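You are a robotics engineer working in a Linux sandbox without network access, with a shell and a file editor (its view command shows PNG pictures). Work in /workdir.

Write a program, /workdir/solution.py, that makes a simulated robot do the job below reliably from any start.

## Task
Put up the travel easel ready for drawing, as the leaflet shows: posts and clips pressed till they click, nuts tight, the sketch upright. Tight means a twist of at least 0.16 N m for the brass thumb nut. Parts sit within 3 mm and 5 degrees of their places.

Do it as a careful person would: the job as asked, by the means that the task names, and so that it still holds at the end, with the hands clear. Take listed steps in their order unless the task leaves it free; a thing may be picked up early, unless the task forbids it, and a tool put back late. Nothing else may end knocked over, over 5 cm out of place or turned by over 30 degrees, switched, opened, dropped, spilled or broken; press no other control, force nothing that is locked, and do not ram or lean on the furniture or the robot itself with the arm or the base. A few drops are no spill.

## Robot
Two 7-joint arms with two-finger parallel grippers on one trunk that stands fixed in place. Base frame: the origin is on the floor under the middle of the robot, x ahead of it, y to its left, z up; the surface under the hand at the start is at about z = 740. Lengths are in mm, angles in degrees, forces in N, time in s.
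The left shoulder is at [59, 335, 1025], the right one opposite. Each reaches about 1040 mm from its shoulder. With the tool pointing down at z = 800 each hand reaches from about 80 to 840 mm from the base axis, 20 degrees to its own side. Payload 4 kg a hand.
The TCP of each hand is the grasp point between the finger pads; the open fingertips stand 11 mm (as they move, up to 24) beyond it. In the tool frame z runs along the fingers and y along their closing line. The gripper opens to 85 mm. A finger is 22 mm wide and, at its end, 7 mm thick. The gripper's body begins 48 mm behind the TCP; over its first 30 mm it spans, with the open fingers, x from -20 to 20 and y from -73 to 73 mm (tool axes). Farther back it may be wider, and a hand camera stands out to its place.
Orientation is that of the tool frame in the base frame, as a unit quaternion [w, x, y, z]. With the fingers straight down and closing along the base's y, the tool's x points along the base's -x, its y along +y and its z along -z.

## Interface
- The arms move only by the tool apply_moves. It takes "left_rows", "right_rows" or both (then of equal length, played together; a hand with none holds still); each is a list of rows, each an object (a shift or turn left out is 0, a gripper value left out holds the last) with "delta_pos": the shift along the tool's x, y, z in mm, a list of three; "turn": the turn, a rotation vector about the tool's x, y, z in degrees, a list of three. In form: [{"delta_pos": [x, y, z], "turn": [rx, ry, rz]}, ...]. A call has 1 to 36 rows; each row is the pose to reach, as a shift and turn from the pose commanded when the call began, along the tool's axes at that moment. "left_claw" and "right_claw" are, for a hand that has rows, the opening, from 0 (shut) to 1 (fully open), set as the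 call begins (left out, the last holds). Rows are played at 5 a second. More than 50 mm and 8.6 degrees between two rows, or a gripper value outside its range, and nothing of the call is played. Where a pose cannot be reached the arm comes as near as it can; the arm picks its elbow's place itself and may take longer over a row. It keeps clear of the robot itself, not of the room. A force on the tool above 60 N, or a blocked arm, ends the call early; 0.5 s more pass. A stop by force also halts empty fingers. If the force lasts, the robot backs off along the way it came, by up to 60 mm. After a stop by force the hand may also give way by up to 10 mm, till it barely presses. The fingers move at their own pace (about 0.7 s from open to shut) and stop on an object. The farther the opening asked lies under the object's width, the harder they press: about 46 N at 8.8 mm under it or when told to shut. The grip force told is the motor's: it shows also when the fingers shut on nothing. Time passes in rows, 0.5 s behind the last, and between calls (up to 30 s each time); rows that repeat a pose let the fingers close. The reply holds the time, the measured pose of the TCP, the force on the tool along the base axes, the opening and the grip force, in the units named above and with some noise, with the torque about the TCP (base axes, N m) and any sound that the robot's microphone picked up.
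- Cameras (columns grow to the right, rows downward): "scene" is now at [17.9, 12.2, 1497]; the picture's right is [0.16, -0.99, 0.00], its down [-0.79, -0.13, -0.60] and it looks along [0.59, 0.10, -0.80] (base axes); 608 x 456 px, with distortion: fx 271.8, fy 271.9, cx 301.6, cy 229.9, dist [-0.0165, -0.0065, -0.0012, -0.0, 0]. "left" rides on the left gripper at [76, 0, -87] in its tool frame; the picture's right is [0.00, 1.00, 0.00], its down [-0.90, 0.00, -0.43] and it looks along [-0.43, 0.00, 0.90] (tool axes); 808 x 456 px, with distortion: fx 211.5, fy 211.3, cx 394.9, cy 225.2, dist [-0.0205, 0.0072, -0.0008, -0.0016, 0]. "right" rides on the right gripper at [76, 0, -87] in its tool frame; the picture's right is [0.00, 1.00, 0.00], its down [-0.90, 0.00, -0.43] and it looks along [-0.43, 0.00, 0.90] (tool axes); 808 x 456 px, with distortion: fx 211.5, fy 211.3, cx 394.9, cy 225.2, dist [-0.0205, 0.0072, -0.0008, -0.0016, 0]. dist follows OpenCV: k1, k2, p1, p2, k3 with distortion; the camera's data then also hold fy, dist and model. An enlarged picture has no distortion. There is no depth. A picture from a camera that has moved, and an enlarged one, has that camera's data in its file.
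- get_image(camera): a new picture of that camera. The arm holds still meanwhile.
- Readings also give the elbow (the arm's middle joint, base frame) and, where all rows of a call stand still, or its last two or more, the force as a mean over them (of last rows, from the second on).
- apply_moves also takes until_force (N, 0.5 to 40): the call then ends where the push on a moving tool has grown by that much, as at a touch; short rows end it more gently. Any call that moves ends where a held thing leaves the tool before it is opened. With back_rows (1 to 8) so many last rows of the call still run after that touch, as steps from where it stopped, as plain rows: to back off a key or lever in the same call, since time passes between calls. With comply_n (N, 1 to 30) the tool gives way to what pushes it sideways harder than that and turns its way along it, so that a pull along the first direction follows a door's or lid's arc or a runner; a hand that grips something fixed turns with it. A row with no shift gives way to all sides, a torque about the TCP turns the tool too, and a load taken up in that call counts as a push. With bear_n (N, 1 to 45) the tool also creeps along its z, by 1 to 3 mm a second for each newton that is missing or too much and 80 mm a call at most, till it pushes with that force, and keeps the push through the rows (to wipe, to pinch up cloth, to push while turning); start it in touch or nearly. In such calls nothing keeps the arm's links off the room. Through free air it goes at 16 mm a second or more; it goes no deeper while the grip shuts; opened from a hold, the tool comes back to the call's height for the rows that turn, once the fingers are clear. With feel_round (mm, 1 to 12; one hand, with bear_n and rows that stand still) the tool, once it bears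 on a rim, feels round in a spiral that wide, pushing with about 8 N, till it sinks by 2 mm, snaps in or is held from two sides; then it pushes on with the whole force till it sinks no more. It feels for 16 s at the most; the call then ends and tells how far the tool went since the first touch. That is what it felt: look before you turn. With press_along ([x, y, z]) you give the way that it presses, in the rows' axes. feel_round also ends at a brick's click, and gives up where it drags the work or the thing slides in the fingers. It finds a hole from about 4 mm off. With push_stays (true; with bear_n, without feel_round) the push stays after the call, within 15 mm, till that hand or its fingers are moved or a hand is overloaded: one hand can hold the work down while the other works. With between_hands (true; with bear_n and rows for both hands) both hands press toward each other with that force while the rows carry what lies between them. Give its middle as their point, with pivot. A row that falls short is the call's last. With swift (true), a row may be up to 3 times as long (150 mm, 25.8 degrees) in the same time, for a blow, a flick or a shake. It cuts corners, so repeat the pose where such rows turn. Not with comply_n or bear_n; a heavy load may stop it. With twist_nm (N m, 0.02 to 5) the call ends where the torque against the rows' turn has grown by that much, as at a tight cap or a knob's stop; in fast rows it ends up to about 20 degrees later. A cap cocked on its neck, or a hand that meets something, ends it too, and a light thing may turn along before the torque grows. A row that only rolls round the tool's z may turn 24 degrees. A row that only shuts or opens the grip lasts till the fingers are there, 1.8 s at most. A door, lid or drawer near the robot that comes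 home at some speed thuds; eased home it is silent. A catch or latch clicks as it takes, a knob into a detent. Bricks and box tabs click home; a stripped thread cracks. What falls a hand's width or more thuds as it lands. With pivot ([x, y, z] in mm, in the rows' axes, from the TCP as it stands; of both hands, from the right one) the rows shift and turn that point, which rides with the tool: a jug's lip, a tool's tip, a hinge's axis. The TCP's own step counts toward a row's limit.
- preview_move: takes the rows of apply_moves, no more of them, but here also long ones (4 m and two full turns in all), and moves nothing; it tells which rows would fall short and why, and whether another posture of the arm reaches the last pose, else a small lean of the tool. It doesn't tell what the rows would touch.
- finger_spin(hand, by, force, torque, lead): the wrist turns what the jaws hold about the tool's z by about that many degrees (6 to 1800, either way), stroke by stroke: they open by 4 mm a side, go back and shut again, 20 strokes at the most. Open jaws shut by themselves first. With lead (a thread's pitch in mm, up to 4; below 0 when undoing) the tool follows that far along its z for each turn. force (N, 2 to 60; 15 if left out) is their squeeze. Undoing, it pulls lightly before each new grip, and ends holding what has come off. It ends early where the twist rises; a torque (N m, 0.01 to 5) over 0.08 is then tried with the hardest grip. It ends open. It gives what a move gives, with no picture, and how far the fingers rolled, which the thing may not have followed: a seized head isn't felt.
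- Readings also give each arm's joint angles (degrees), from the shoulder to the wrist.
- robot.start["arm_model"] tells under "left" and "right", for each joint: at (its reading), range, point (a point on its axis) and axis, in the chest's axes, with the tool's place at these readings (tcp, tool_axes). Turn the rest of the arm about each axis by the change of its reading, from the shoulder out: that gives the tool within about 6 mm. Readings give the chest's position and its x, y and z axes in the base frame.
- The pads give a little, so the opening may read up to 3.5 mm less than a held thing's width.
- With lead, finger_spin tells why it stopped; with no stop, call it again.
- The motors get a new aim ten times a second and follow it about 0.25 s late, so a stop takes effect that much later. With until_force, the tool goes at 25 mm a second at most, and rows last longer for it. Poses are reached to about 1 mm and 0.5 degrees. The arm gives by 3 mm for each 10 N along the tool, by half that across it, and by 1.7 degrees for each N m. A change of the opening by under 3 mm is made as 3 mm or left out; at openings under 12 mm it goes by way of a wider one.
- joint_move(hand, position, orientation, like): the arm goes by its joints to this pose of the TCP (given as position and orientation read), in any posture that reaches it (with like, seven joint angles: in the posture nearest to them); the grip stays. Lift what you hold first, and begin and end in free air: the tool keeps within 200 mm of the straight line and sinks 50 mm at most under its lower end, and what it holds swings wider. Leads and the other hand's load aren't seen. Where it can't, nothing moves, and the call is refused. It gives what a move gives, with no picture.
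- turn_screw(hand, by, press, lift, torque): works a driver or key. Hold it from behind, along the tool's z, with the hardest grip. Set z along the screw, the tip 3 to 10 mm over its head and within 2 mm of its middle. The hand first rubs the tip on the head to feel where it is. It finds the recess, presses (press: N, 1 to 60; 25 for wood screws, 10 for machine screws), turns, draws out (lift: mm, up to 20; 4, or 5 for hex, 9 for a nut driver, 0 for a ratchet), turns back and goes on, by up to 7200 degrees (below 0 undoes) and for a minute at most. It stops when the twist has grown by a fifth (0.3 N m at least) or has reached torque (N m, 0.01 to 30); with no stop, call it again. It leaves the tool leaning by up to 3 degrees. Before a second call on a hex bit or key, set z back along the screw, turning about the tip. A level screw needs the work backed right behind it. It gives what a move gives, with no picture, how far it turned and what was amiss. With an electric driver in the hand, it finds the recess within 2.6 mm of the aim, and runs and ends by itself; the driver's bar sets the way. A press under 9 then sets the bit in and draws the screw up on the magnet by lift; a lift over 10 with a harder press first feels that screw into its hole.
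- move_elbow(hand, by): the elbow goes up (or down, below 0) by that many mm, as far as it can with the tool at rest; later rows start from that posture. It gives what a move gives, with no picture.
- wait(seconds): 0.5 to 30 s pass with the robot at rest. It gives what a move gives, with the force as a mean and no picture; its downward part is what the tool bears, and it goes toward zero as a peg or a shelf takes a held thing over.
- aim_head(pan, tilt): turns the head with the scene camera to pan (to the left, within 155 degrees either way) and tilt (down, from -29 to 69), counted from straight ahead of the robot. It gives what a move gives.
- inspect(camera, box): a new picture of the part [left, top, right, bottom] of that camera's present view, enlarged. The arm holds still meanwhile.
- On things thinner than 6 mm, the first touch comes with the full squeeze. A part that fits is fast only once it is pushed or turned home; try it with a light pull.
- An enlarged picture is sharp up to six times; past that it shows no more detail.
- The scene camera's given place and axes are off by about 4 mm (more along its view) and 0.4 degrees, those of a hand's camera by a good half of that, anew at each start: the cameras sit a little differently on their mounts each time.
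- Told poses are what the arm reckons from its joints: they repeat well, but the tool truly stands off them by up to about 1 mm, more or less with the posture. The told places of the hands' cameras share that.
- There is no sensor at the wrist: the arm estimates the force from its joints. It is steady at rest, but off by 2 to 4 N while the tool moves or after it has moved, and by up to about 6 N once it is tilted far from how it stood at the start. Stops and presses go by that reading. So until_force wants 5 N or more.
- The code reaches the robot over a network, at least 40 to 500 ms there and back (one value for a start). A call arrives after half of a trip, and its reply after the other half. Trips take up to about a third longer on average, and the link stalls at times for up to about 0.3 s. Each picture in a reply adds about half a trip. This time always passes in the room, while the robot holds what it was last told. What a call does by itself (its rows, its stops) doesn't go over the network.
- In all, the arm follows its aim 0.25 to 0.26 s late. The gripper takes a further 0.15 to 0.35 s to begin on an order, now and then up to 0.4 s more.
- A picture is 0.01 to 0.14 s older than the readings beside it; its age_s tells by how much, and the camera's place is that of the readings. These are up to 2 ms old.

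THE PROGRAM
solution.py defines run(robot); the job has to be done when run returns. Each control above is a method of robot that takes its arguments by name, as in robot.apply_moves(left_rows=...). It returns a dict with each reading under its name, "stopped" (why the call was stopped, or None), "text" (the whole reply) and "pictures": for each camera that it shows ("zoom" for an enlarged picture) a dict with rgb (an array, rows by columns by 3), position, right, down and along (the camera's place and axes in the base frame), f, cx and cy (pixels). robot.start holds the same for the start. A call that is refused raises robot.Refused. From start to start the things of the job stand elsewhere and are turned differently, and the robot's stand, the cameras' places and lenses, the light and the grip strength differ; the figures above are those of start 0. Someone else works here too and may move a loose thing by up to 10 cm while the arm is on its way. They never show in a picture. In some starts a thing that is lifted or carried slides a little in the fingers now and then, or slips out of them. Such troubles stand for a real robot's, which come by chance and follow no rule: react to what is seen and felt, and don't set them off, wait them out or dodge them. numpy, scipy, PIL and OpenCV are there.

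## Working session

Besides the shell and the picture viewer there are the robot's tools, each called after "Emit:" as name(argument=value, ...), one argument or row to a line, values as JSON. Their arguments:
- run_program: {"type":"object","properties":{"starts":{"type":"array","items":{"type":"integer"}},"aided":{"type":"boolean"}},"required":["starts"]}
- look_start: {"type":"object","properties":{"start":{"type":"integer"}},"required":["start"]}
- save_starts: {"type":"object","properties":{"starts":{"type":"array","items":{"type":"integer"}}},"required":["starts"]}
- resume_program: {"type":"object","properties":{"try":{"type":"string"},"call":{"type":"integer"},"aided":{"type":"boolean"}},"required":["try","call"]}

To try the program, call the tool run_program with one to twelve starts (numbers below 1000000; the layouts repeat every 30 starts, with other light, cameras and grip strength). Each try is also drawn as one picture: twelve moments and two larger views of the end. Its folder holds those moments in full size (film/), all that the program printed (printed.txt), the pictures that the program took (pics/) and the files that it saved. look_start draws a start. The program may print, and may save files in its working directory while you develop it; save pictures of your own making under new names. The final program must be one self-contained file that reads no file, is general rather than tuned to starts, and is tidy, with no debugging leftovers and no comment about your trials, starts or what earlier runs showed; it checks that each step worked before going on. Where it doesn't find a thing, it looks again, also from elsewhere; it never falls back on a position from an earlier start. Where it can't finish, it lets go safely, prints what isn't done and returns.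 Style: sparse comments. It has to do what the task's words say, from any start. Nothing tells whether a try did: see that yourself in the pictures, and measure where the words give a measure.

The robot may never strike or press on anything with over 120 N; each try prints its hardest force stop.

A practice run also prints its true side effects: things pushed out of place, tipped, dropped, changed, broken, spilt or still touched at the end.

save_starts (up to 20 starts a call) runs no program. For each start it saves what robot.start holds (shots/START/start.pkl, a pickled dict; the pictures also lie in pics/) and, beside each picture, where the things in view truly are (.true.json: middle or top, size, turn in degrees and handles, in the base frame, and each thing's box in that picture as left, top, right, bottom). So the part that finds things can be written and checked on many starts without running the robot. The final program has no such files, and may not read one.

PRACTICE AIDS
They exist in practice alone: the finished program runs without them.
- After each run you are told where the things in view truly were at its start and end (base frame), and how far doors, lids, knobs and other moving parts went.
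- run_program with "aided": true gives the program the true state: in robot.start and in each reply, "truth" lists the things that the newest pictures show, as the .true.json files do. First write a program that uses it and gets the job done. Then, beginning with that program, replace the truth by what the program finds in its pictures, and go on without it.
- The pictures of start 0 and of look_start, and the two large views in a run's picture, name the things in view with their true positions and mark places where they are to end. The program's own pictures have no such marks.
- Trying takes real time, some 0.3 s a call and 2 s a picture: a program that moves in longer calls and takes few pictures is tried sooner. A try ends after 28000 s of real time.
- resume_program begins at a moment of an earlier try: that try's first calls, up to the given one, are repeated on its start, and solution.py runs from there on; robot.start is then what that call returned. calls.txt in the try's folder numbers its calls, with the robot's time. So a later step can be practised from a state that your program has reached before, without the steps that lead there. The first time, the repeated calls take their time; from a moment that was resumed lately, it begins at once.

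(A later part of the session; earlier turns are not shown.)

```bash
cd /workdir/dev; cat a_geom.py b_models.py
```

```text
"""Puts up the travel easel as its leaflet shows.

Every part is known as a small solid model. A part is found by its colour and outline, and its
pose is then fitted to the edges in enlarged hand-camera pictures: before it is gripped, in the
hand next to its seat, and once more after it was let go. Lengths are in mm, angles in degrees.
"""
import collections
import contextlib
import functools
import itertools
import re

import cv2
import numpy as np
from scipy.optimize import least_squares
from scipy.spatial import ConvexHull, cKDTree
from scipy.spatial.transform import Rotation

X, Y, Z = np.eye(3)
TABLE = 740.0


class Trouble(Exception):
    """A step did not work and may be tried again."""


# ---------------------------------------------------------------- poses (4 x 4 matrices)

def unit(v):
    v = np.asarray(v, float)
    return v / (np.linalg.norm(v, axis=-1, keepdims=True) + 1e-12)


def pose(place=(0, 0, 0), rotvec=(0, 0, 0)):
    T = np.eye(4)
    T[:3, :3] = Rotation.from_rotvec(rotvec, degrees=True).as_matrix()
    T[:3, 3] = place
    return T


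def shift(x=0.0, y=0.0, z=0.0):
    T = np.eye(4)
    T[:3, 3] = x, y, z
    return T


def turn(axis, angle):
    return pose(rotvec=np.multiply(axis, angle))


def frame(place, y, z):
    T = shift(*place)
    T[:3, 2] = unit(z)
    T[:3, 0] = unit(np.cross(y, z))
    T[:3, 1] = np.cross(T[:3, 2], T[:3, 0])
    return T


def inv(T):
    return np.linalg.inv(T)


def carry(T, points):
    return np.asarray(points, float) @ T[:3, :3].T + T[:3, 3]


def moved(T, by):
    return shift(*by) @ T


def rotvec(T):
    return Rotation.from_matrix(T[:3, :3]).as_rotvec(degrees=True)


def apart(A, B):
    """Distance and angle between two poses."""
    return np.linalg.norm(A[:3, 3] - B[:3, 3]), np.linalg.norm(rotvec(inv(A) @ B))


def angle(a, b):
    return np.degrees(np.arccos(np.clip(np.sum(unit(a) * unit(b), -1), -1, 1)))


def heading(v):
    return np.degrees(np.arctan2(v[1], v[0]))


def swing(a, b):
    """The shortest turn from direction a to direction b, as a rotation vector."""
    return unit(np.cross(a, b)) * angle(a, b)


def blend(A, B, step, turn_step=8.0, laps=0):
    """Poses from A (left out) to B; laps adds whole turns about the z axis."""
    tip = swing(A[:3, 2], B[:3, 2])
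    roll = rotvec(inv(pose(rotvec=tip) @ A) @ B)[2] + 360 * laps
    way = B[:3, 3] - A[:3, 3]
    n = int(max(np.linalg.norm(way) / step, np.hypot(np.linalg.norm(tip), roll) / turn_step)) + 1
    poses = []
    for t in np.arange(1, n + 1) / n:
        T = pose(rotvec=tip * t) @ A @ turn(Z, roll * t)
        T[:3, 3] = A[:3, 3] + way * t
        poses.append(T)
    return poses


# ---------------------------------------------------------------- solid models

def box(x, y, z):
    return np.array(list(itertools.product(x, y, z)), float)


def square(half, z):
    return box((-half, half), (-half, half), (z,))


def oblong(x, y, z):
    return np.array([[x[0], y[0], z], [x[1], y[0], z], [x[1], y[1], z], [x[0], y[1], z]], float)


def circle(radius, z, at=(0, 0), n=20):
    a = (np.arange(n) + 0.5) * 2 * np.pi / n
    return np.c_[at[0] + radius * np.cos(a), at[1] + radius * np.sin(a), np.full(n, z)]


def lathe(*rings, at=(0, 0), n=20):
    return np.vstack([circle(radius, z, at, n) for radius, z in rings])


def prism(outline, x):
    """An outline in y and z, drawn out along x."""
    return np.array([(u, y, z) for u in x for y, z in outline], float)


class Shape:
    """Convex solids, each with a tint, and the rims of holes (outline, outward normal) in them."""

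    def __init__(self, solids, rims=(), step=1.2):
        self.solids = [np.asarray(corners, float) for corners, _ in solids]
        self.tints = [tint for _, tint in solids]
        self.corners = np.vstack(self.solids)
        self.size = np.ptp(self.corners, axis=0)
        self.middle = self.corners.min(0) + self.size / 2
        self.radius = np.linalg.norm(self.corners - self.middle, axis=1).max()
        self.hulls = [ConvexHull(corners) for corners in self.solids]
        self.faces = [h.equations[np.unique(h.equations.round(3) + 0.0, axis=0, return_index=True)[1]]
                      for h in self.hulls]
        self.planes = np.vstack(self.faces)
        self.first = np.cumsum([0] + [len(f) for f in self.faces[:-1]])
        self.rims, self.step = rims, step

    @staticmethod
    def union(members):
        solids = [(carry(T, corners), tint) for shape, T in members
                  for corners, tint in zip(shape.solids, shape.tints)]
        rims = [(carry(T, outline), T[:3, :3] @ normal) for shape, T in members for outline, normal in shape.rims]
        return Shape(solids, rims, 1.5)

    def depth(self, points):
        """How far outside the shape the points lie, at least; below 0 they are inside."""
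        return np.min([(faces[:, :3] @ points.T + faces[:, 3:]).max(0) for faces in self.faces], 0)

    def hides(self, eye, points, swell=-0.15):
        a = points @ self.planes[:, :3].T + self.planes[:, 3] - swell
        b = self.planes[:, :3] @ eye + self.planes[:, 3] - swell
        t = a / np.where(a == b, 1e-9, a - b)
        enter = np.where(a > 0, np.where(b < 0, t, 9), 0)
        leave = np.where(b > 0, np.where(a < 0, t, -9), 1)
        return (np.maximum.reduceat(enter, self.first, axis=1)
                < np.minimum.reduceat(leave, self.first, axis=1)).any(1)

    def edges(self):
        """Rows of point, direction, the normals of the two faces, and the solid (-1: a rim)."""
        lines = []
        for k, hull in enumerate(self.hulls):
            normals = hull.equations[:, :3]
            for i, neighbours in enumerate(hull.neighbors):
                for c, j in enumerate(neighbours):
                    if j > i and normals[i] @ normals[j] < 0.9999:
                        a, b = hull.points[np.delete(hull.simplices[i], c)]
                        lines.append((a, b, normals[i], normals[j], k))
        for outline, normal in self.rims:
            for a, b in zip(outline, np.roll(outline, 1, 0)):
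                lines.append((a, b, normal, unit(outline.mean(0) - (a + b) / 2), -1))
        rows = []
        for a, b, n1, n2, k in lines:
            n = max(1, round(np.linalg.norm(b - a) / self.step))
            rows += [[*(a + (b - a) * t), *unit(b - a), *n1, *n2, k] for t in (np.arange(n) + 0.5) / n]
        rows = np.array(rows)
        across = unit(rows[:, 6:9] - rows[:, 9:12]) * 0.5
        buried = np.minimum(self.depth(rows[:, :3] + across), self.depth(rows[:, :3] - across)) < -0.02
        return rows[~buried | (rows[:, 12] < 0)]

    @functools.cache
    def skin(self, spacing):
        """Rows of point, normal and solid, spread over the outer surface."""
        rows = []
        for k, hull in enumerate(self.hulls):
            for triangle, plane in zip(hull.points[hull.simplices], hull.equations):
                apex = np.argmin(np.linalg.norm(np.roll(triangle, 1, 0) - np.roll(triangle, 2, 0), axis=1))
                a, b, c = np.roll(triangle, -apex, 0)
                for t in np.linspace(0, 1, int(np.linalg.norm(b - a) / spacing * 1.5) + 2):
                    line = np.linspace(a + t * (b - a), a + t * (c - a),
                                       int(t * np.linalg.norm(c - b) / spacing * 1.5) + 2)
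                    rows.append(np.c_[line, np.tile([*plane[:3], k], (len(line), 1))])
        rows = np.vstack(rows)
        rows = rows[self.depth(rows[:, :3] + 0.1 * rows[:, 3:6]) > 0]
        cell = np.c_[np.round(rows[:, :3] / spacing), np.round(rows[:, 3:6])] + 0.0
        return rows[np.unique(cell, axis=0, return_index=True)[1]]

    def rests(self):
        """The poses in which the shape can lie on a level top, with its middle over the origin."""
        centre = np.average([(s.min(0) + s.max(0)) / 2 for s in self.solids], 0,
                            [h.volume for h in self.hulls])
        hull, rests = ConvexHull(self.corners), []
        for plane in sorted(hull.equations, key=lambda plane: -np.abs(plane[:3]).max().round(4)):
            if any(angle(-T[2, :3], plane[:3]) < 20 for T in rests):
                continue
            T = pose(rotvec=swing(plane[:3], -Z) if plane[2] < 0.9999 else 180 * X)
            points = carry(T, self.corners)
            foot = points[points[:, 2] < points[:, 2].min() + 0.05, :2]
            rim = ConvexHull(foot, qhull_options='QJ').equations
            weight = carry(T, centre)
            if -(rim[:, :2] @ weight[:2] + rim[:, 2]).max() > 0.03 * (weight[2] - points[:, 2].min()):
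                rests.append(moved(T, -np.r_[carry(T, self.middle)[:2], points[:, 2].min()]))
        return rests


def gap(shape, T, cloud):
    """The least distance, up to 40 mm, from a shape at T to a cloud of points."""
    points = T[:3, :3].T @ cloud.T - (T[:3, 3] @ T[:3, :3])[:, None]
    near = (np.abs(points - shape.middle[:, None]) < shape.size[:, None] / 2 + 40).all(0)
    return shape.depth(points[:, near].T).min(initial=40)


def headroom(shape, T):
    """How far the shape's lowest corner stands over the table."""
    return (T[..., 2, :3] @ shape.corners.T).min(-1) + T[..., 2, 3] - TABLE


# ---------------------------------------------------------------- the parts
# The easel's frame lies on the table between the four sockets: x to the right, y to the back.

SLOPE = 25.0
DECK = 22.0
POST_X, POST_Y = 115.0, 68.0
SHORT_RISE = 30.0
TALL_RISE = SHORT_RISE + 2 * POST_Y * np.tan(np.radians(SLOPE))
COLLAR = 30.0
RAMP = shift(z=DECK + (SHORT_RISE + TALL_RISE) / 2) @ turn(X, SLOPE)
STUD_Y, ARM_THICK, LEDGE_THICK = -67.3, 15.6, 18.0
STUDS = RAMP @ shift(0, STUD_Y, ARM_THICK)
LEDGE = STUDS @ shift(y=-1)  # it slides down the slope by the play of its holes
FACE = LEDGE @ shift(y=20)
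NOTCH_X, NOTCH_Y = 65.0, 150.0


def post_shape(rise, collar):
    top = shift(z=rise) @ turn(X, SLOPE)
    lean = np.tan(np.radians(SLOPE))
    neck = [(x, y, rise + y * lean - 2.4) for x in (-10, 10) for y in (-10, 10)]
    crown = carry(top, box((-8.5, 8.5), (-9.5, 9.5), (0,)))
    solids = [(np.vstack([square(10, 0), neck, crown]), 'wood'),
              (np.vstack([square(7, 0), square(7, -13.4), square(5, -16.1)]), 'wood'),
              (carry(top, lathe((4.04, 0), (4.04, 8.5), (2.3, 10.2), n=16)), 'pale')]
    if collar:
        solids.append((box((-13, 13), (-10, 10), (0, COLLAR)), 'wood'))
    return Shape(solids, step=0.8)


def base_shape():
    solids = [(box((x - 13, x + 13), (-90, 90), (3, DECK)), 'wood') for x in (-POST_X, POST_X)]
    solids += [(box((-102, 102), (y - 8.8, y + 8.8), (7, 17)), 'wood') for y in (-72, 72)]
    solids += [(box((x - 1, x + 1), (-70, 70), (0, 3)), None) for x in (-POST_X, POST_X)]
    solids.append((box((128, 200), (-90, 16), (3, DECK)), 'wood'))
    rims = [oblong((x - 7.3, x + 7.3), (y - 7.3, y + 7.3), DECK)
            for x in (-POST_X, POST_X) for y in (-POST_Y, POST_Y)]
    rims += [oblong((169.4, 184.6), (-35.6, 5.6), DECK), circle(15.3, DECK, (177, -66))]
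    return Shape(solids, [(rim, Z) for rim in rims], step=1.5)


def rail_shape():
    rims = [(oblong((x - 10.7, x + 10.7), (-10.7, 10.7), z), side * Z)
            for x in (-POST_X, POST_X) for z, side in ((0, -1), (12, 1))]
    return Shape([(box((-133, 133), (-17, 17), (0, 12)), 'wood')], rims)


def arm_shape():
    solids = [(box((-10, 10), (-91, 97), (0, ARM_THICK)), 'wood'),
              (lathe((3, ARM_THICK), (3, 43.2), (2.3, 44), at=(0, STUD_Y), n=12), 'brass')]
    return Shape(solids, [(circle(4.6, 0, (0, y)), -Z) for y in (-75, 75)])


def ledge_shape():
    solids = [(box((-140, 140), (-22, 20), (0, LEDGE_THICK)), 'wood'),
              (box((-98, 98), (-22, -17), (LEDGE_THICK, 25)), 'wood')]
    return Shape(solids, [(circle(3.8, z, (x, 0)), side * Z)
                          for x in (-POST_X, POST_X) for z, side in ((0, -1), (LEDGE_THICK, 1))])


def board_shape():
    solids = [(box((-140, 140), (0, NOTCH_Y), (0, 6)), 'pale')]
    for low, high in (((-140, -85.5), (-140, -89)), ((-44.5, 44.5), (-41, 41)), ((85.5, 140), (89, 140))):
        solids.append((np.vstack([box(low, (NOTCH_Y,), (0, 6)), box(high, (157,), (0, 6))]), 'pale'))
    solids += [(box((x - 5, x + 5), (27, 116), (-8, 0)), 'wood') for x in (-98.5, 98.5)]
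    return Shape(solids, step=2.0)


def clip_shape():
    solids = [(box((-20, 20), (0, 1.6), (-9.5, 9.5)), 'black')]
    for side in (-1, 1):
        wall = [(0, 7.9), (0, 9.5), (-19.2, 7.9), (-19.2, 9.5)]
        flare = [(-19.2, 7.9), (-19.2, 9.5), (-24.8, 10.5), (-24.8, 12.1)]
        solids += [(prism(np.multiply(part, (1, side)), (-20, 20)), 'black') for part in (wall, flare)]
    return Shape(solids, step=0.8)


def pencil_shape():
    along = turn(Y, 90)
    return Shape([(carry(along, lathe((4, -86), (4, 68), n=6)), 'green'),
                  (carry(along, lathe((3.5, 68), (1, 82), n=12)), 'pale'),
                  (carry(along, lathe((1, 82), (0.3, 86), n=6)), None)])


def holder_shape():
    rims = [(oblong((x - 7.6, x + 7.6), (-7.6, 7.6), 20), Z) for x in (-72, -24, 24, 72)]
    return Shape([(box((-96, 96), (-22, 22), (0, 20)), 'pale')], rims, step=1.5)


SHAPES = {
    'base': base_shape(),
    'tall post': post_shape(TALL_RISE, True),
    'short post': post_shape(SHORT_RISE, False),
    'rail': rail_shape(),
    'arm': arm_shape(),
    'ledge': ledge_shape(),
    'nut': Shape([(lathe((11.2, 3), (11.8, 3.6), (11.8, 12.4), (11.2, 13)), 'brass'),
                  (lathe((7.4, 0), (7.4, 3)), 'brass')],
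                 [(circle(3.3, 0), -Z), (circle(3.3, 13), Z)], step=0.8),
    'board': board_shape(),
    'pad': Shape([(box((-105, 105), (0, 148), (0, 9)), 'white')], step=2.0),
    'clip': clip_shape(),
    'bottle': Shape([(lathe((13, 0), (14.5, 2), (14.5, 7)), 'black'), (lathe((14.5, 7), (14.5, 31)), None),
                     (lathe((14.5, 31), (14.5, 38), (12, 43), (8, 45.7)), 'sepia'),
                     (lathe((10.1, 45.7), (10.1, 58), (5, 60)), 'white'),
                     (lathe((5, 60), (3, 72), n=12), 'white')], step=1.0),
    'eraser': Shape([(np.vstack([box((-7, 7), (-19, 19), (1, 25)), box((-6, 6), (-20, 20), (1, 25)),
                                box((-6, 6), (-19, 19), (0, 26))]), 'blue')], step=0.8),
    'pencil': pencil_shape(),
    'holder': holder_shape(),
    'cradle': Shape([(box((x - 5, x + 5), y, z), 'pale') for x in (-45, 45)
                     for y, z in (((-15, 15), (0, 12)), ((-8, -5), (12, 19)), ((5, 8), (12, 19)))]
                    + [(box((-40, 40), (-10, 10), (0, 3)), 'pale')]),
    'rack': Shape([(box((-75, 75), (-76, 16), (0, 6)), None)]
                  + [(box((-75, 75), (y - 3, y + 3), (6, 28)), 'pale') for y in (-65, -46, -11, 5)], step=3),
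    'leaflet': Shape([(carry(turn(X, 60), box((-210, 210), (0, 300), (0, 3))), 'white'),
                      (box((-209, 209), (4, 180), (0, 3)), None),
                      (prism([(8, 3), (172, 3), (140, 235)], (-128, 128)), None)], step=4),
}
UPRIGHT = turn(X, 90)
RIDERS = {
    'rack': [('board', shift(z=6) @ UPRIGHT), ('pad', shift(0, -51, 6) @ UPRIGHT)],
    'holder': [('tall post', shift(x, 0, 20)) for x in (-24, 24)],
    'cradle': [('pencil', shift(4, 0, 15.7))],
}


MOUNT = frame((75.6, 0, -86), (-0.9027, 0, -0.4303), (-0.4303, 0, 0.9027))


def fingertip(width):
    """How far the fingertips stand beyond the TCP at this opening."""
    return np.sqrt(57.13 ** 2 - (min(width, 85) / 2 - 4.93) ** 2) - 32.4


def open_pads():
    """The edges of the open finger pads that the hand's camera sees free of the linkage."""
    tip = fingertip(85)
    arc = [(6 + 5 * np.cos(a), tip - 5 + 5 * np.sin(a)) for a in np.radians([0, 22.5, 45, 67.5, 90])]
    outline = [(x * side, z) for x, z in [(11, tip - 30), *arc] for side in (-1, 1)]
    pads = Shape([([(x, side * y, z) for x, z in outline for y in (42.7, 49.3)], 'black')
                  for side in (-1, 1)], step=0.5)
    x, _, z = pads.edges[:, :3].T
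    pads.edges = pads.edges[(z > tip - 9) | (x < -10.9) & (z > tip - 29)]
    return pads


@functools.cache
def gripper(width, cameras=True):
    """The gripper at an opening, with the wrist and what stands out from it, in the tool's frame."""
    tip, gap = fingertip(width), width / 2
    arc = [(6 + 5 * np.cos(a), tip - 5 + 5 * np.sin(a)) for a in np.radians([0, 45, 90])]
    pad = [(x * side, y, z) for x, z in [(11, tip - 38), *arc] for side in (-1, 1) for y in (gap, gap + 6.6)]
    finger = prism([(gap + 6, tip - 5), (gap + 10, tip - 10), (gap + 15, tip - 32), (gap + 6, tip - 38)], (-8, 8))
    knuckle = prism([(gap + 6, tip - 38), (gap + 15, tip - 30), (gap + 30, tip - 47), (gap + 31, tip - 55),
                     (62 + width / 14, -66 - width / 4), (30, -95)], (-14, 14))
    link = prism([(gap + 3, tip - 42), (gap + 13, tip - 42), (20, -80), (6, -72)], (-20, 20))
    solids = [np.multiply(part, (1, side, 1)) for part in (pad, finger, knuckle, link) for side in (-1, 1)]
    solids.append(np.vstack([box((-22, 22), (-38, 38), (-56,)), lathe((45, -100), (47, -360), n=8)]))
    if cameras:
        solids += [box((-60, -30), (-22, 22), (-128, -82)), box((40, 95), (-17, 17), (-118, -80)),
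                   box((0, 84), (-47, 47), (-165, -130))]
    return Shape([(solid, 'black') for solid in solids])


# ---------------------------------------------------------------- how the parts are held

SPARE = 10.0


def yaws(count):
    return [turn(Z, 360 * k / count) for k in range(count)]


def grips(points, spans, bites, leans=60, toward=-Z, rolls=(np.eye(4),), skews=(), makeshift=False):
    """Rows for Grips. spans: closing line and width; bites: how far the fingertips go past the point."""
    rows = []
    for point, (line, width), lean, bite, side, roll, skew in itertools.product(
            points, spans, range(-leans, leans + 1, 15), bites, (1, -1), rolls, (0, *skews)):
        T = roll @ frame(point, side * line, carry(turn(line, lean), toward)) @ turn(X, skew)
        cost = 0.15 * (bites[0] - bite) + 0.02 * np.linalg.norm(np.subtract(point, points[0])) + 0.25 * abs(skew)
        rows.append((T @ shift(z=bite - fingertip(width)), width, abs(lean), makeshift or skew != 0, cost + 2 * makeshift))
    return rows


class Grips:
    """Tool poses in a part's frame, each with the width between the pads and a cost.

    A makeshift grip only serves to fetch a part that lies awkwardly and to set it down elsewhere.
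    """

    def __init__(self, shape, groups):
        rows = [(T, width, *rest) for T, width, *rest in itertools.chain(*groups)
                if gap(gripper(round(width + SPARE)), T, shape.skin(4)[:, :3]) > 2.5]
        self.poses, self.widths, self.leans, self.makeshift, self.costs = map(np.array, zip(*rows))


def flips(kind):
    middle = shift(*SHAPES[kind].middle)
    return [np.eye(4)] + [middle @ turn(axis, 180) @ inv(middle) for axis in (X, Y, Z)]


def round_spans(width):
    return [(T[:3, 0], width) for T in yaws(12)[:6]]


PENCIL_ROLLS = [turn(X, roll) for roll in (0, -30, 30, -60, 60, -15, 15)]
GRIPS = {kind: Grips(SHAPES[kind], groups) for kind, *groups in [
    ('tall post', grips([(0, 0, 64)], [(X, 20), (Y, 20)], (11, 6, 3), 135, skews=(-15, 15)),
     grips([(0, 0, 45), (0, 0, 82)], [(X, 20), (Y, 20)], (3,), 135, makeshift=True),
     grips([(0, 0, 12)], [(X, 26), (Y, 20)], (3,), 135, makeshift=True)),
    ('short post', grips([(0, 0, 15)], [(X, 20), (Y, 20)], (9, 6, 3), 135, skews=(-15, 15))),
    ('rail', grips([(x, 0, 6) for x in (0, -28, 28, -56, 56, -84, 84)], [(Y, 34)], (4.3, 2.6, 0.5), 45)),
    ('arm', grips([(0, y, 7.5) for y in (0, -25, 25, 50)], [(X, 20)], (5.5, 4, 2, 0), 45, skews=(-12, 12)),
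     grips([(0, STUD_Y, 33)], [(Y, 6)], (3.5,), 90, makeshift=True),
     *(grips([(0, y, 7.8) for y in (0, -35, 45)], [(Z, ARM_THICK)], (2,), 30, way, makeshift=True) for way in (X, -X))),
    ('ledge', grips([(x, -1, 9) for x in (0, -36, 36, -72, 72)], [(Y, 42)], (7, 5, 3), 45)),
    ('nut', grips([(0, 0, 8)], round_spans(23.6), (5.5, 2.5, 0.5), 45),
     grips([(0, 0, 5), (0, 0, 8)], [(Y, 23.6)], (3, 0.5), 120, Z, makeshift=True)),
    ('board', grips([(0, 135, 3)], [(Z, 6)], (4,), 45, -Y)),
    ('pad', grips([(0, 126, 4.5)], [(Z, 9)], (4,), 45, -Y)),
    ('clip', grips([(0, 2.5, z) for z in (-8, 8)], [(X, 40)], (7.5,), 90, -Y, skews=(-12, 12)),
     grips([(0, -14, z) for z in (-4, 4)], [(X, 40)], (7.5, 4), 90, Y, makeshift=True),
     grips([(x, -8, 0) for x in (-12, 12)], [(Z, 19)], (6, 2), 180, -Y, makeshift=True)),
    ('eraser', grips([(0, 0, 21)], [(X, 14), (Y, 40)], (5, 3, 0), 45),
     grips([(0, 0, 17)], [(X, 14), (Y, 40)], (3, 1), 135, makeshift=True),
     grips([(0, 0, 13)], [(Z, 26)], (3,), 135, X, makeshift=True)),
    ('bottle', grips([(0, 0, 32)], round_spans(29), (7, 3)),
     grips([(0, 0, 26)], [(Y, 29)], (7, 3), 120, Z, makeshift=True)),
    ('pencil', grips([(x, 0, 0) for x in (0, -20, 20, -42, 42, -64, 60)], [(Y, 7)], (4.5, 2.2), 30, rolls=PENCIL_ROLLS)),
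]}
# Turns that suit a part's seat as well, that leave its shape as it is, and that leave it much alike from afar.
SAME = {'rail': yaws(2), 'nut': yaws(12), 'bottle': yaws(12), 'eraser': yaws(2),
        'clip': [np.eye(4), turn(Y, 180)], 'pencil': PENCIL_ROLLS}
TWINS = dict(SAME, rail=flips('rail'), eraser=flips('eraser'), pencil=[turn(X, 60 * k) for k in range(6)])
ALIKE = {'tall post': yaws(4), 'short post': yaws(4) + [turn(X, 180) @ T for T in yaws(4)],
         'arm': yaws(2), 'ledge': yaws(2), 'pencil': yaws(2), 'cradle': yaws(2),
         'clip': [turn(X, 90 * k) for k in range(4)]}
```

```bash
cd /workdir/dev; cat c_vision.py d_search.py
```

```text
# ---------------------------------------------------------------- seeing

def ramp(x, low, high):
    return np.clip((x - low) / (high - low), 0, 1)


class View:
    """An enlarged picture, with its camera's pose and the colour of the table top in it."""

    def __init__(self, picture, place, grey):
        self.place, self.f, self.grey = place, picture['f'], np.float32(grey)
        self.centre = np.array([picture['cx'], picture['cy']])
        self.size = np.array(picture['rgb'].shape[1::-1])
        self.image = cv2.GaussianBlur(picture['rgb'].astype(np.float32), (0, 0), 0.8) / self.grey
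        self.blockers = []

    def project(self, points):
        c = (points - self.place[:3, 3]) @ self.place[:3, :3]
        depth = np.maximum(c[..., 2], 1)
        return self.centre + self.f * c[..., :2] / depth[..., None], depth

    def inside(self, uv, rim=3):
        return ((uv > rim) & (uv < self.size - 1 - rim)).all(-1)

    def rays(self, uv):
        return np.c_[(uv - self.centre) / self.f, np.ones(len(uv))] @ self.place[:3, :3].T

    @staticmethod
    def read(image, uv):
        flat = np.float32(uv).reshape(-1, 2)
        grid = np.resize(flat, (len(flat) // 1000 + 1, 1000, 2))
        values = cv2.remap(image, grid, None, cv2.INTER_LINEAR, borderMode=cv2.BORDER_REPLICATE)
        return values.reshape(-1, *image.shape[2:])[:len(flat)].reshape(*uv.shape[:-1], *image.shape[2:])

    def tints(self):
        """For each tint, how much every pixel looks like it."""
        red, yellow = (np.log((self.image[..., k] + 0.04) / (self.image[..., k + 1] + 0.04)) for k in (0, 1))
        light = self.image.mean(2)
        warm = ramp(red + yellow, 0.12, 0.26) * ramp(light, 0.1, 0.2)
        ruddy = red - 0.68 * yellow
        plain = ramp(np.abs(red) + np.abs(yellow), 0.3, 0.18)
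        bare = plain * ramp(light, 0.6, 0.75) * ramp(light, 1.6, 1.4)
        ground = (cv2.blur(bare * light, (201, 201)) + 0.02) / (cv2.blur(bare, (201, 201)) + 0.02)
        black = ramp(self.image.max(2) / ground, 0.62, 0.46)
        golden = ramp(yellow - 1.3 * np.abs(red), 0.2, 0.4) * ramp(yellow + 0.2 * ramp(light, 1.1, 1.4), 0.45, 0.65)
        glare = ramp(self.image[..., 1] * self.grey[1], 210, 230) * ramp(red, 0.13, 0.08)
        return {
            'wood': warm * ramp(ruddy, -0.05, 0.02),
            'pale': warm * ramp(ruddy, 0.08, 0.01) * ramp(yellow, 0.95, 0.7),
            'brass': np.maximum(golden, 0.7 * glare),
            'blue': ramp(-red - yellow, 0.25, 0.45) * ramp(-yellow, 0.05, 0.15),
            'green': ramp(-red, 0.15, 0.3) * ramp(yellow, -0.05, 0.05),
            'black': black,
            'sepia': ramp(light / ground, 0.7, 0.5) * ramp(red, 0.12, 0.3),
            'white': plain * ramp(light, 0.6, 1.5),
            'clutter': 1 - plain * (1 - black) * ramp(light, 1.5, 1.3),
        }

    def grain(self):
        """The edges in the picture, as vectors of up to unit length at twice their angle."""
        light = self.image.mean(2)
        sums = np.zeros((3, *light.shape), np.float32)
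        for k in range(3):
            u, v = (cv2.Sobel(1.6 * self.image[..., k] - 0.6 * light, -1, *order) / (8 * light + 2.8)
                    for order in ((1, 0), (0, 1)))
            for total, term in zip(sums, (u * u - v * v, 2 * u * v, u * u + v * v)):
                total += term
        return np.dstack(sums[:2] / (sums[2] + 1e-3))

    def seen(self, points, things):
        """Which points lie in the picture and behind none of the things (shape, pose, swell)."""
        free = self.inside(self.project(points)[0])
        eye = self.place[:3, 3]
        rays = unit(points - eye)
        for shape, T, swell in [*things, *self.blockers]:
            to = carry(T, shape.middle) - eye
            near = free & (to @ to - (rays @ to) ** 2 < (shape.radius + 5) ** 2)
            if near.any():
                back = inv(T)
                free[near] = ~shape.hides(carry(back, eye), carry(back, points[near]), swell)
        return free


def camera_pose(picture):
    return frame(picture['position'], picture['down'], picture['along'])


def table_grey(picture):
    """The commonest colour on the table top."""
    view = View(picture, camera_pose(picture), (1, 1, 1))
    uv = view.project(box(range(320, 800, 16), range(-450, 500, 16), (TABLE,)))[0]
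    colours = view.read(view.image, uv[view.inside(uv)]) + 1
    logs = np.log(colours)
    traits = np.c_[np.diff(logs) / 0.05, logs[:, 1] / 0.2]
    likeness = np.exp(-((traits[:, None] - traits) ** 2).sum(2))
    alike = colours[likeness[likeness.sum(1).argmax()] > 0.1]
    return alike.mean(0) * np.percentile(alike[:, 1], 70) / alike[:, 1].mean()


def stitch(pictures):
    """One picture from enlarged ones that a camera took from the same place."""
    f = pictures[0]['f']
    spans = np.array([[(np.array(corner) - (p['cx'], p['cy'])) * f / p['f']
                       for corner in ((0, 0), p['rgb'].shape[1::-1])] for p in pictures])
    low, high = spans.min((0, 1)), spans.max((0, 1))
    rgb = np.zeros((*(high - low).astype(int)[::-1], 3), np.uint8)
    for p, span in zip(pictures, spans):
        cv2.warpAffine(p['rgb'], np.c_[np.eye(2) * f / p['f'], span[0] - low], rgb.shape[1::-1], rgb,
                       borderMode=cv2.BORDER_TRANSPARENT)
    return dict(pictures[0], rgb=rgb, cx=-low[0], cy=-low[1])


def visible_edges(view, shape, T, others):
    """Rows of shape.edges that the view shows, which are outline, their inward side and their spacing."""
    rows = shape.edges
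    to_eye = unit(carry(inv(T), view.place[:3, 3]) - rows[:, :3])
    first, second = (to_eye * rows[:, 6:9]).sum(1), (to_eye * rows[:, 9:12]).sum(1)
    rim = rows[:, 12] < 0
    outline = ~rim & (first * second < 0)
    crease = ~rim & (np.minimum(first, second) > 0.12) & ((rows[:, 6:9] * rows[:, 9:12]).sum(1) < 0.5)
    keep = np.flatnonzero(outline | crease | rim & (first > 0.15))
    keep = keep[view.inside(view.project(carry(T, rows[keep, :3]))[0])]
    thinning = max((len(keep) + 1) / 700, 1)
    length = np.cumsum(np.linalg.norm(np.cross(to_eye[keep], rows[keep, 3:6]), axis=1)) / thinning
    keep = keep[np.diff(np.floor(length), prepend=-1) > 0]
    keep = keep[view.seen(carry(T, rows[keep, :3]), [(shape, T, -0.15), *others])]
    inward = np.where((first < second)[:, None], -rows[:, 6:9], -rows[:, 9:12])
    return rows[keep], outline[keep], inward[keep], shape.step * thinning


def find_edges(view, shape, T, others, reach):
    """Looks across each visible edge for its trace in the picture, up to reach mm away.

    Gives the points, the planes through the camera in which they are seen, their weights,
    the size of a pixel there, whether they are outline, and their spacing.
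    """
    rows, outline, inward, spacing = visible_edges(view, shape, T, others)
    if len(rows) < 4:
        return np.zeros((0, 3)), np.zeros((0, 4)), *np.zeros((3, 0)), 0
    points = carry(T, rows[:, :3])
    uv, depth = view.project(points)
    along = unit(view.project(points + rows[:, 3:6] @ T[:3, :3].T)[0] - uv)
    across = along[:, ::-1] * [1, -1]
    across[((view.project(points + inward @ T[:3, :3].T)[0] - uv) * across).sum(1) > 0] *= -1
    span = np.clip(reach * view.f / depth, 3.0, 45)
    k = np.arange(-int(span.max()) - 3, int(span.max()) + 4)
    line = uv[:, None] + k[:, None] * across[:, None]
    colour = sum(view.read(view.image, line + side * along[:, None]) for side in (-1.5, 0, 1.5)) / 3
    change = np.gradient(colour, axis=1)
    light = change.mean(2, keepdims=True)
    contrast = np.sqrt(light[..., 0] ** 2 + 2.5 * ((change - light) ** 2).sum(2))
    strength = contrast / (colour.mean(2) + 0.35)
    own = np.zeros_like(contrast)
    for solid in np.unique(rows[outline, 12]).astype(int):
        if shape.tints[solid]:
            mine = outline & (rows[:, 12] == solid)
            own[mine] = view.read(view.tints[shape.tints[solid]], line[mine])
    leaving = np.clip(np.roll(own, 3, 1) - np.roll(own, -3, 1), 0, 1)
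    peak = (contrast >= np.roll(contrast, 1, 1)) & (contrast > np.roll(contrast, -1, 1))
    peak &= (strength > 0.012) & (np.abs(k) <= span[:, None])
    merit = peak * np.sqrt(np.minimum(strength, 0.08)) * (1 + 2.5 * leaving) * np.exp(-(k / span[:, None]) ** 2)
    n, best = np.arange(len(rows)), merit.argmax(1).clip(1, len(k) - 2)
    before, at, after = (contrast[n, best + d] for d in (-1, 0, 1))
    offset = k[best] + np.clip(0.5 * (before - after) / np.minimum(before - 2 * at + after, -1e-9), -0.5, 0.5)
    trace = uv + offset[:, None] * across
    normal = unit(np.cross(view.rays(trace), view.rays(trace + across[:, ::-1] * [1, -1])))
    weight = (merit.max(1) > 0) * np.where(outline | (rows[:, 12] < 0), 1.0, 0.35)
    return rows[:, :3], np.c_[normal, -normal @ view.place[:3, 3]], weight, depth / view.f, outline, spacing


def sweep(view, shape, T, others, spans, axes, count=3):
    """The poses round T at which the view's edges run most like the shape's; spans as a fit's give."""
    rows = visible_edges(view, shape, T, others)[0]
    if len(rows) < 8:
        return []
    rows = rows[::len(rows) // 160 + 1]
    points = carry(T, rows[:, :3])
    uv, depth = view.project(points)
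    u, v = unit(view.project(points + rows[:, 3:6] @ T[:3, :3].T)[0] - uv).T
    points = carry(inv(axes), points)
    steps = np.repeat([1.5, np.degrees(1.5 / np.linalg.norm(points - points.mean(0), axis=1).max())], 3)
    counts = np.minimum(np.round(np.divide(spans, steps)), [14, 14, 14, 6, 6, 6]).astype(int)
    cells = np.array(list(itertools.product(*(range(-n, n + 1) for n in counts))))
    changes = cells * np.divide(spans, np.maximum(counts, 1))
    grain = cv2.GaussianBlur(view.grain, (0, 0), max(0.8 * view.f / np.median(depth), 0.8))
    runs = np.c_[v * v - u * u, -2 * u * v]
    rarity = (np.maximum(runs @ runs.T, 0) ** 2).sum(1) ** -0.5
    scores, poses = np.zeros(len(cells)), []
    for batch in np.array_split(np.arange(len(cells)), len(cells) // 500 + 1):
        turns = Rotation.from_rotvec(changes[batch, 3:], degrees=True).as_matrix()
        uv = view.project(carry(axes, points @ turns.transpose(0, 2, 1) + changes[batch, None, :3]))[0]
        scores[batch] = np.sqrt(np.maximum((view.read(grain, uv) * runs).sum(2), 0) + 0.02) @ rarity
    for _ in range(count):
        best = scores.argmax()
        poses.append(axes @ pose(changes[best, :3], changes[best, 3:]) @ inv(axes) @ T)
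        scores[np.abs(cells - cells[best])[:, :3].max(1) < 3] = 0
    return poses


class Fit:
    """A pose fitted to edges.

    Support is the share of them that was found where it should be. Evidence is their length,
    less half of those that were missed: it tells between quite different poses of one part.
    """

    def __init__(self, shape, T, view, others=(), give=(5, 5, 5, 5, 5, 5), axes=None, reach=3.0):
        """give: how far the pose may shift along and turn about the axes (a pose; else the room's).

        A seventh unknown lets the outline swell or shrink a little, as blur makes it do.
        """
        axes = shift(*carry(T, shape.middle)) if axes is None else axes
        others = [(s, at, 0.6) for s, at in others]
        start, change = T, np.zeros(7)
        self.support = self.evidence = 0.0
        for search in (reach, reach * 0.7, max(reach * 0.4, 1.5), 1.2, 0.9):
            points, planes, weight, pixel, outline, spacing = find_edges(view, shape, T, others, search)
            if np.count_nonzero(weight) < 8:
                break
            normals = planes[:, :3] @ axes[:3, :3]
            for _ in range(5):
                placed = carry(T, points)
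                miss = (placed * planes[:, :3]).sum(1) + planes[:, 3] + change[6] * outline
                scale = np.hypot(search * 0.3, pixel * 0.7)
                trust = weight / (1 + (miss / scale) ** 2) ** 2 / (0.25 ** 2 + pixel ** 2) * min(40 / weight.sum(), 1)
                J = np.c_[normals, np.radians(np.cross(carry(inv(axes), placed), normals)), outline]
                prior = np.diag(1 / np.square([*give, 0.12]))
                change -= np.linalg.solve(J.T * trust @ J + prior, J.T @ (trust * miss) + prior @ change)
                T = axes @ pose(change[:3], change[3:6]) @ inv(axes) @ start
            close = (weight > 0) & (np.abs(miss) < np.hypot(0.4, 1.2 * pixel))
            counts = np.where(weight == 0.35, 0.35, 1)
            facing = counts[:, None] * (planes[:, :3] @ T[:3, :3]) ** 4
            weakest = ((close @ facing + 1) / (facing.sum(0) + 1)).min()
            self.support = 0.6 * (close @ counts) / counts.sum() + 0.4 * weakest
            self.evidence = spacing * (1.5 * close - 0.5).sum()
        self.pose, self.change = T, change[:6]
        self.tint = tint_match(shape, T, view, others)
        self.score = self.support * self.tint
        self.merit = max(self.evidence, 1) * self.support ** 0.5 * self.tint
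        self.good = self.tint > 0.12 and self.support > (0.55 if self.tint > 0.3 else 0.85)


def tint_match(shape, T, view, others):
    """The share of the shape's visible surface that has its tint."""
    rows = shape.skin(max(2.0, round(shape.radius / 25)))
    points = carry(T, rows[:, :3])
    facing = np.flatnonzero((unit(view.place[:3, 3] - points) * (rows[:, 3:6] @ T[:3, :3].T)).sum(1) > 0.3)
    facing = facing[::len(facing) // 400 + 1]
    facing = facing[view.seen(points[facing], [(shape, T, -0.15), *others])]
    hits = [view.read(view.tints[shape.tints[solid]], view.project(points[facing[rows[facing, 6] == solid]])[0])
            for solid in np.unique(rows[facing, 6]).astype(int) if shape.tints[solid]]
    return float(np.concatenate(hits).mean()) if hits else 0.0


def paint(canvas, outlines, value=1):
    for points in outlines:
        hull = cv2.convexHull(np.float32(np.clip(points, -1e4, 1e4)))
        cv2.fillConvexPoly(canvas, np.int32(hull * 8), value, shift=3)


def unexplained(view, things, piled, names):
    """The named tints of a view, less what the known things cover; where things may be piled, less only their own."""
    covers = collections.defaultdict(lambda: np.zeros(view.image.shape[:2], np.uint8))
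    for k, (shape, T, *_) in enumerate([*things, *view.blockers]):
        for solid, tint in zip(shape.solids, shape.tints):
            uv, depth = view.project(carry(T, solid))
            if depth.min() > 5:
                paint(covers[tint if piled and k < len(things) else None], [uv])
                paint(covers['clutter'], [uv])
    return {name: view.tints[name] * (1 - cv2.dilate(covers[name] | covers[None], np.ones((3, 3)))) for name in names}


class Search:
    """Slides and turns the outline of a shape, lying as in rest, over the tints of a view."""

    def __init__(self, view, tints, shape, rest):
        self.view, self.tints, self.shape, self.rest = view, tints, shape, rest
        self.names = sorted(set(shape.tints) - {None})
        self.foreign = 'white' if self.names == ['white'] else 'clutter'
        corners = carry(rest, shape.corners)
        self.height, self.width = np.ptp(corners[:, 2]), np.hypot(*corners[:, :2].T).max()
        self.level = TABLE + corners[:, 2].min() + self.height / 2

    def stencil(self, T, origin, pixel, half):
        """Weights on the level through origin: for each tint inside the outline, for clutter round it."""
        eye = self.view.place[:3, 3]
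        rays = [carry(T, solid) - eye for solid in self.shape.solids]
        labels = np.zeros((2 * half + 1, 2 * half + 1), np.uint8)
        for k in np.argsort([-np.linalg.norm(r.sum(0)) / len(r) for r in rays]):
            shadow = eye + rays[k] * (origin[2] - eye[2]) / rays[k][:, 2:] - origin
            tint = self.shape.tints[k]
            paint(labels, [shadow[:, :2] / pixel + half], self.names.index(tint) + 1 if tint else 9)
        layers = [np.float32(labels == k + 1) for k in range(len(self.names))]
        area = max(sum(layer.sum() for layer in layers), 1)
        ring = np.float32(cv2.dilate(labels, np.ones((5, 5))) > 0) - (labels > 0)
        return [layer / area for layer in layers] + [ring * -0.7 / max(ring.sum(), 1)]

    def scan(self, x, y, cell, pixel, yaws):
        """The peaks (score, x, y, yaw) within cell pixels of a spot."""
        origin, eye = np.array([x, y, self.level]), self.view.place[:3, 3]
        slant = min(np.hypot(*(origin - eye)[:2]) / max(eye[2] - self.level, 1), 2)
        half = int((self.width * 1.15 + self.height * slant / 1.6) / pixel) + 3
        steps = np.arange(-cell - half, cell + half + 1) * pixel
        uv = np.float32(self.view.project(origin + np.dstack(np.meshgrid(steps, steps, 0)))[0])
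        maps = [cv2.remap(self.tints[name], uv, None, cv2.INTER_LINEAR) for name in self.names + [self.foreign]]
        best, best_yaw = np.zeros((2, 2 * cell + 1, 2 * cell + 1))
        for yaw in yaws:
            weights = self.stencil(pose((x, y, TABLE), Z * yaw) @ self.rest, origin, pixel, half)
            if any(w.sum() > 0.15 and m.sum() < 0.25 * np.count_nonzero(w) for m, w in zip(maps, weights)):
                break
            score = sum(cv2.matchTemplate(m, w, cv2.TM_CCORR) for m, w in zip(maps, weights))
            best_yaw[score > best] = yaw
            best = np.maximum(best, score)
        return [(best[r, c], x + (c - cell) * pixel, y + (r - cell) * pixel, best_yaw[r, c])
                for r, c in np.argwhere((best > 0.1) & (best == cv2.dilate(best, np.ones((7, 7)))))]

    def best(self, area, headings=(0, 360), count=8):
        """The likeliest poses, with their scores, in an area given by its x and y limits."""
        pixel = np.clip(self.shape.radius / 20, 2.2, 10)
        cell = int(np.clip(9000 / self.height, 16 * pixel + 70, 300) / pixel / 2)
        yaw_step = 120 * pixel / self.width
        yaws = np.arange(*headings, yaw_step)
        spots = itertools.product(*(np.arange(low, high, 2 * cell * pixel) + cell * pixel for low, high in area))
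        peaks = sorted((peak for x, y in spots for peak in self.scan(x, y, cell, pixel, yaws)), reverse=True)
        found = []
        for _, x, y, yaw in peaks[:count + 2]:
            finer = self.scan(x, y, 9, pixel / 2.5, yaw + np.linspace(-1, 1, 9) * yaw_step)
            found += sorted(finer)[-1:]
        return [(score, pose((x, y, TABLE), Z * yaw) @ self.rest) for score, x, y, yaw in sorted(found)[::-1][:count]]
```

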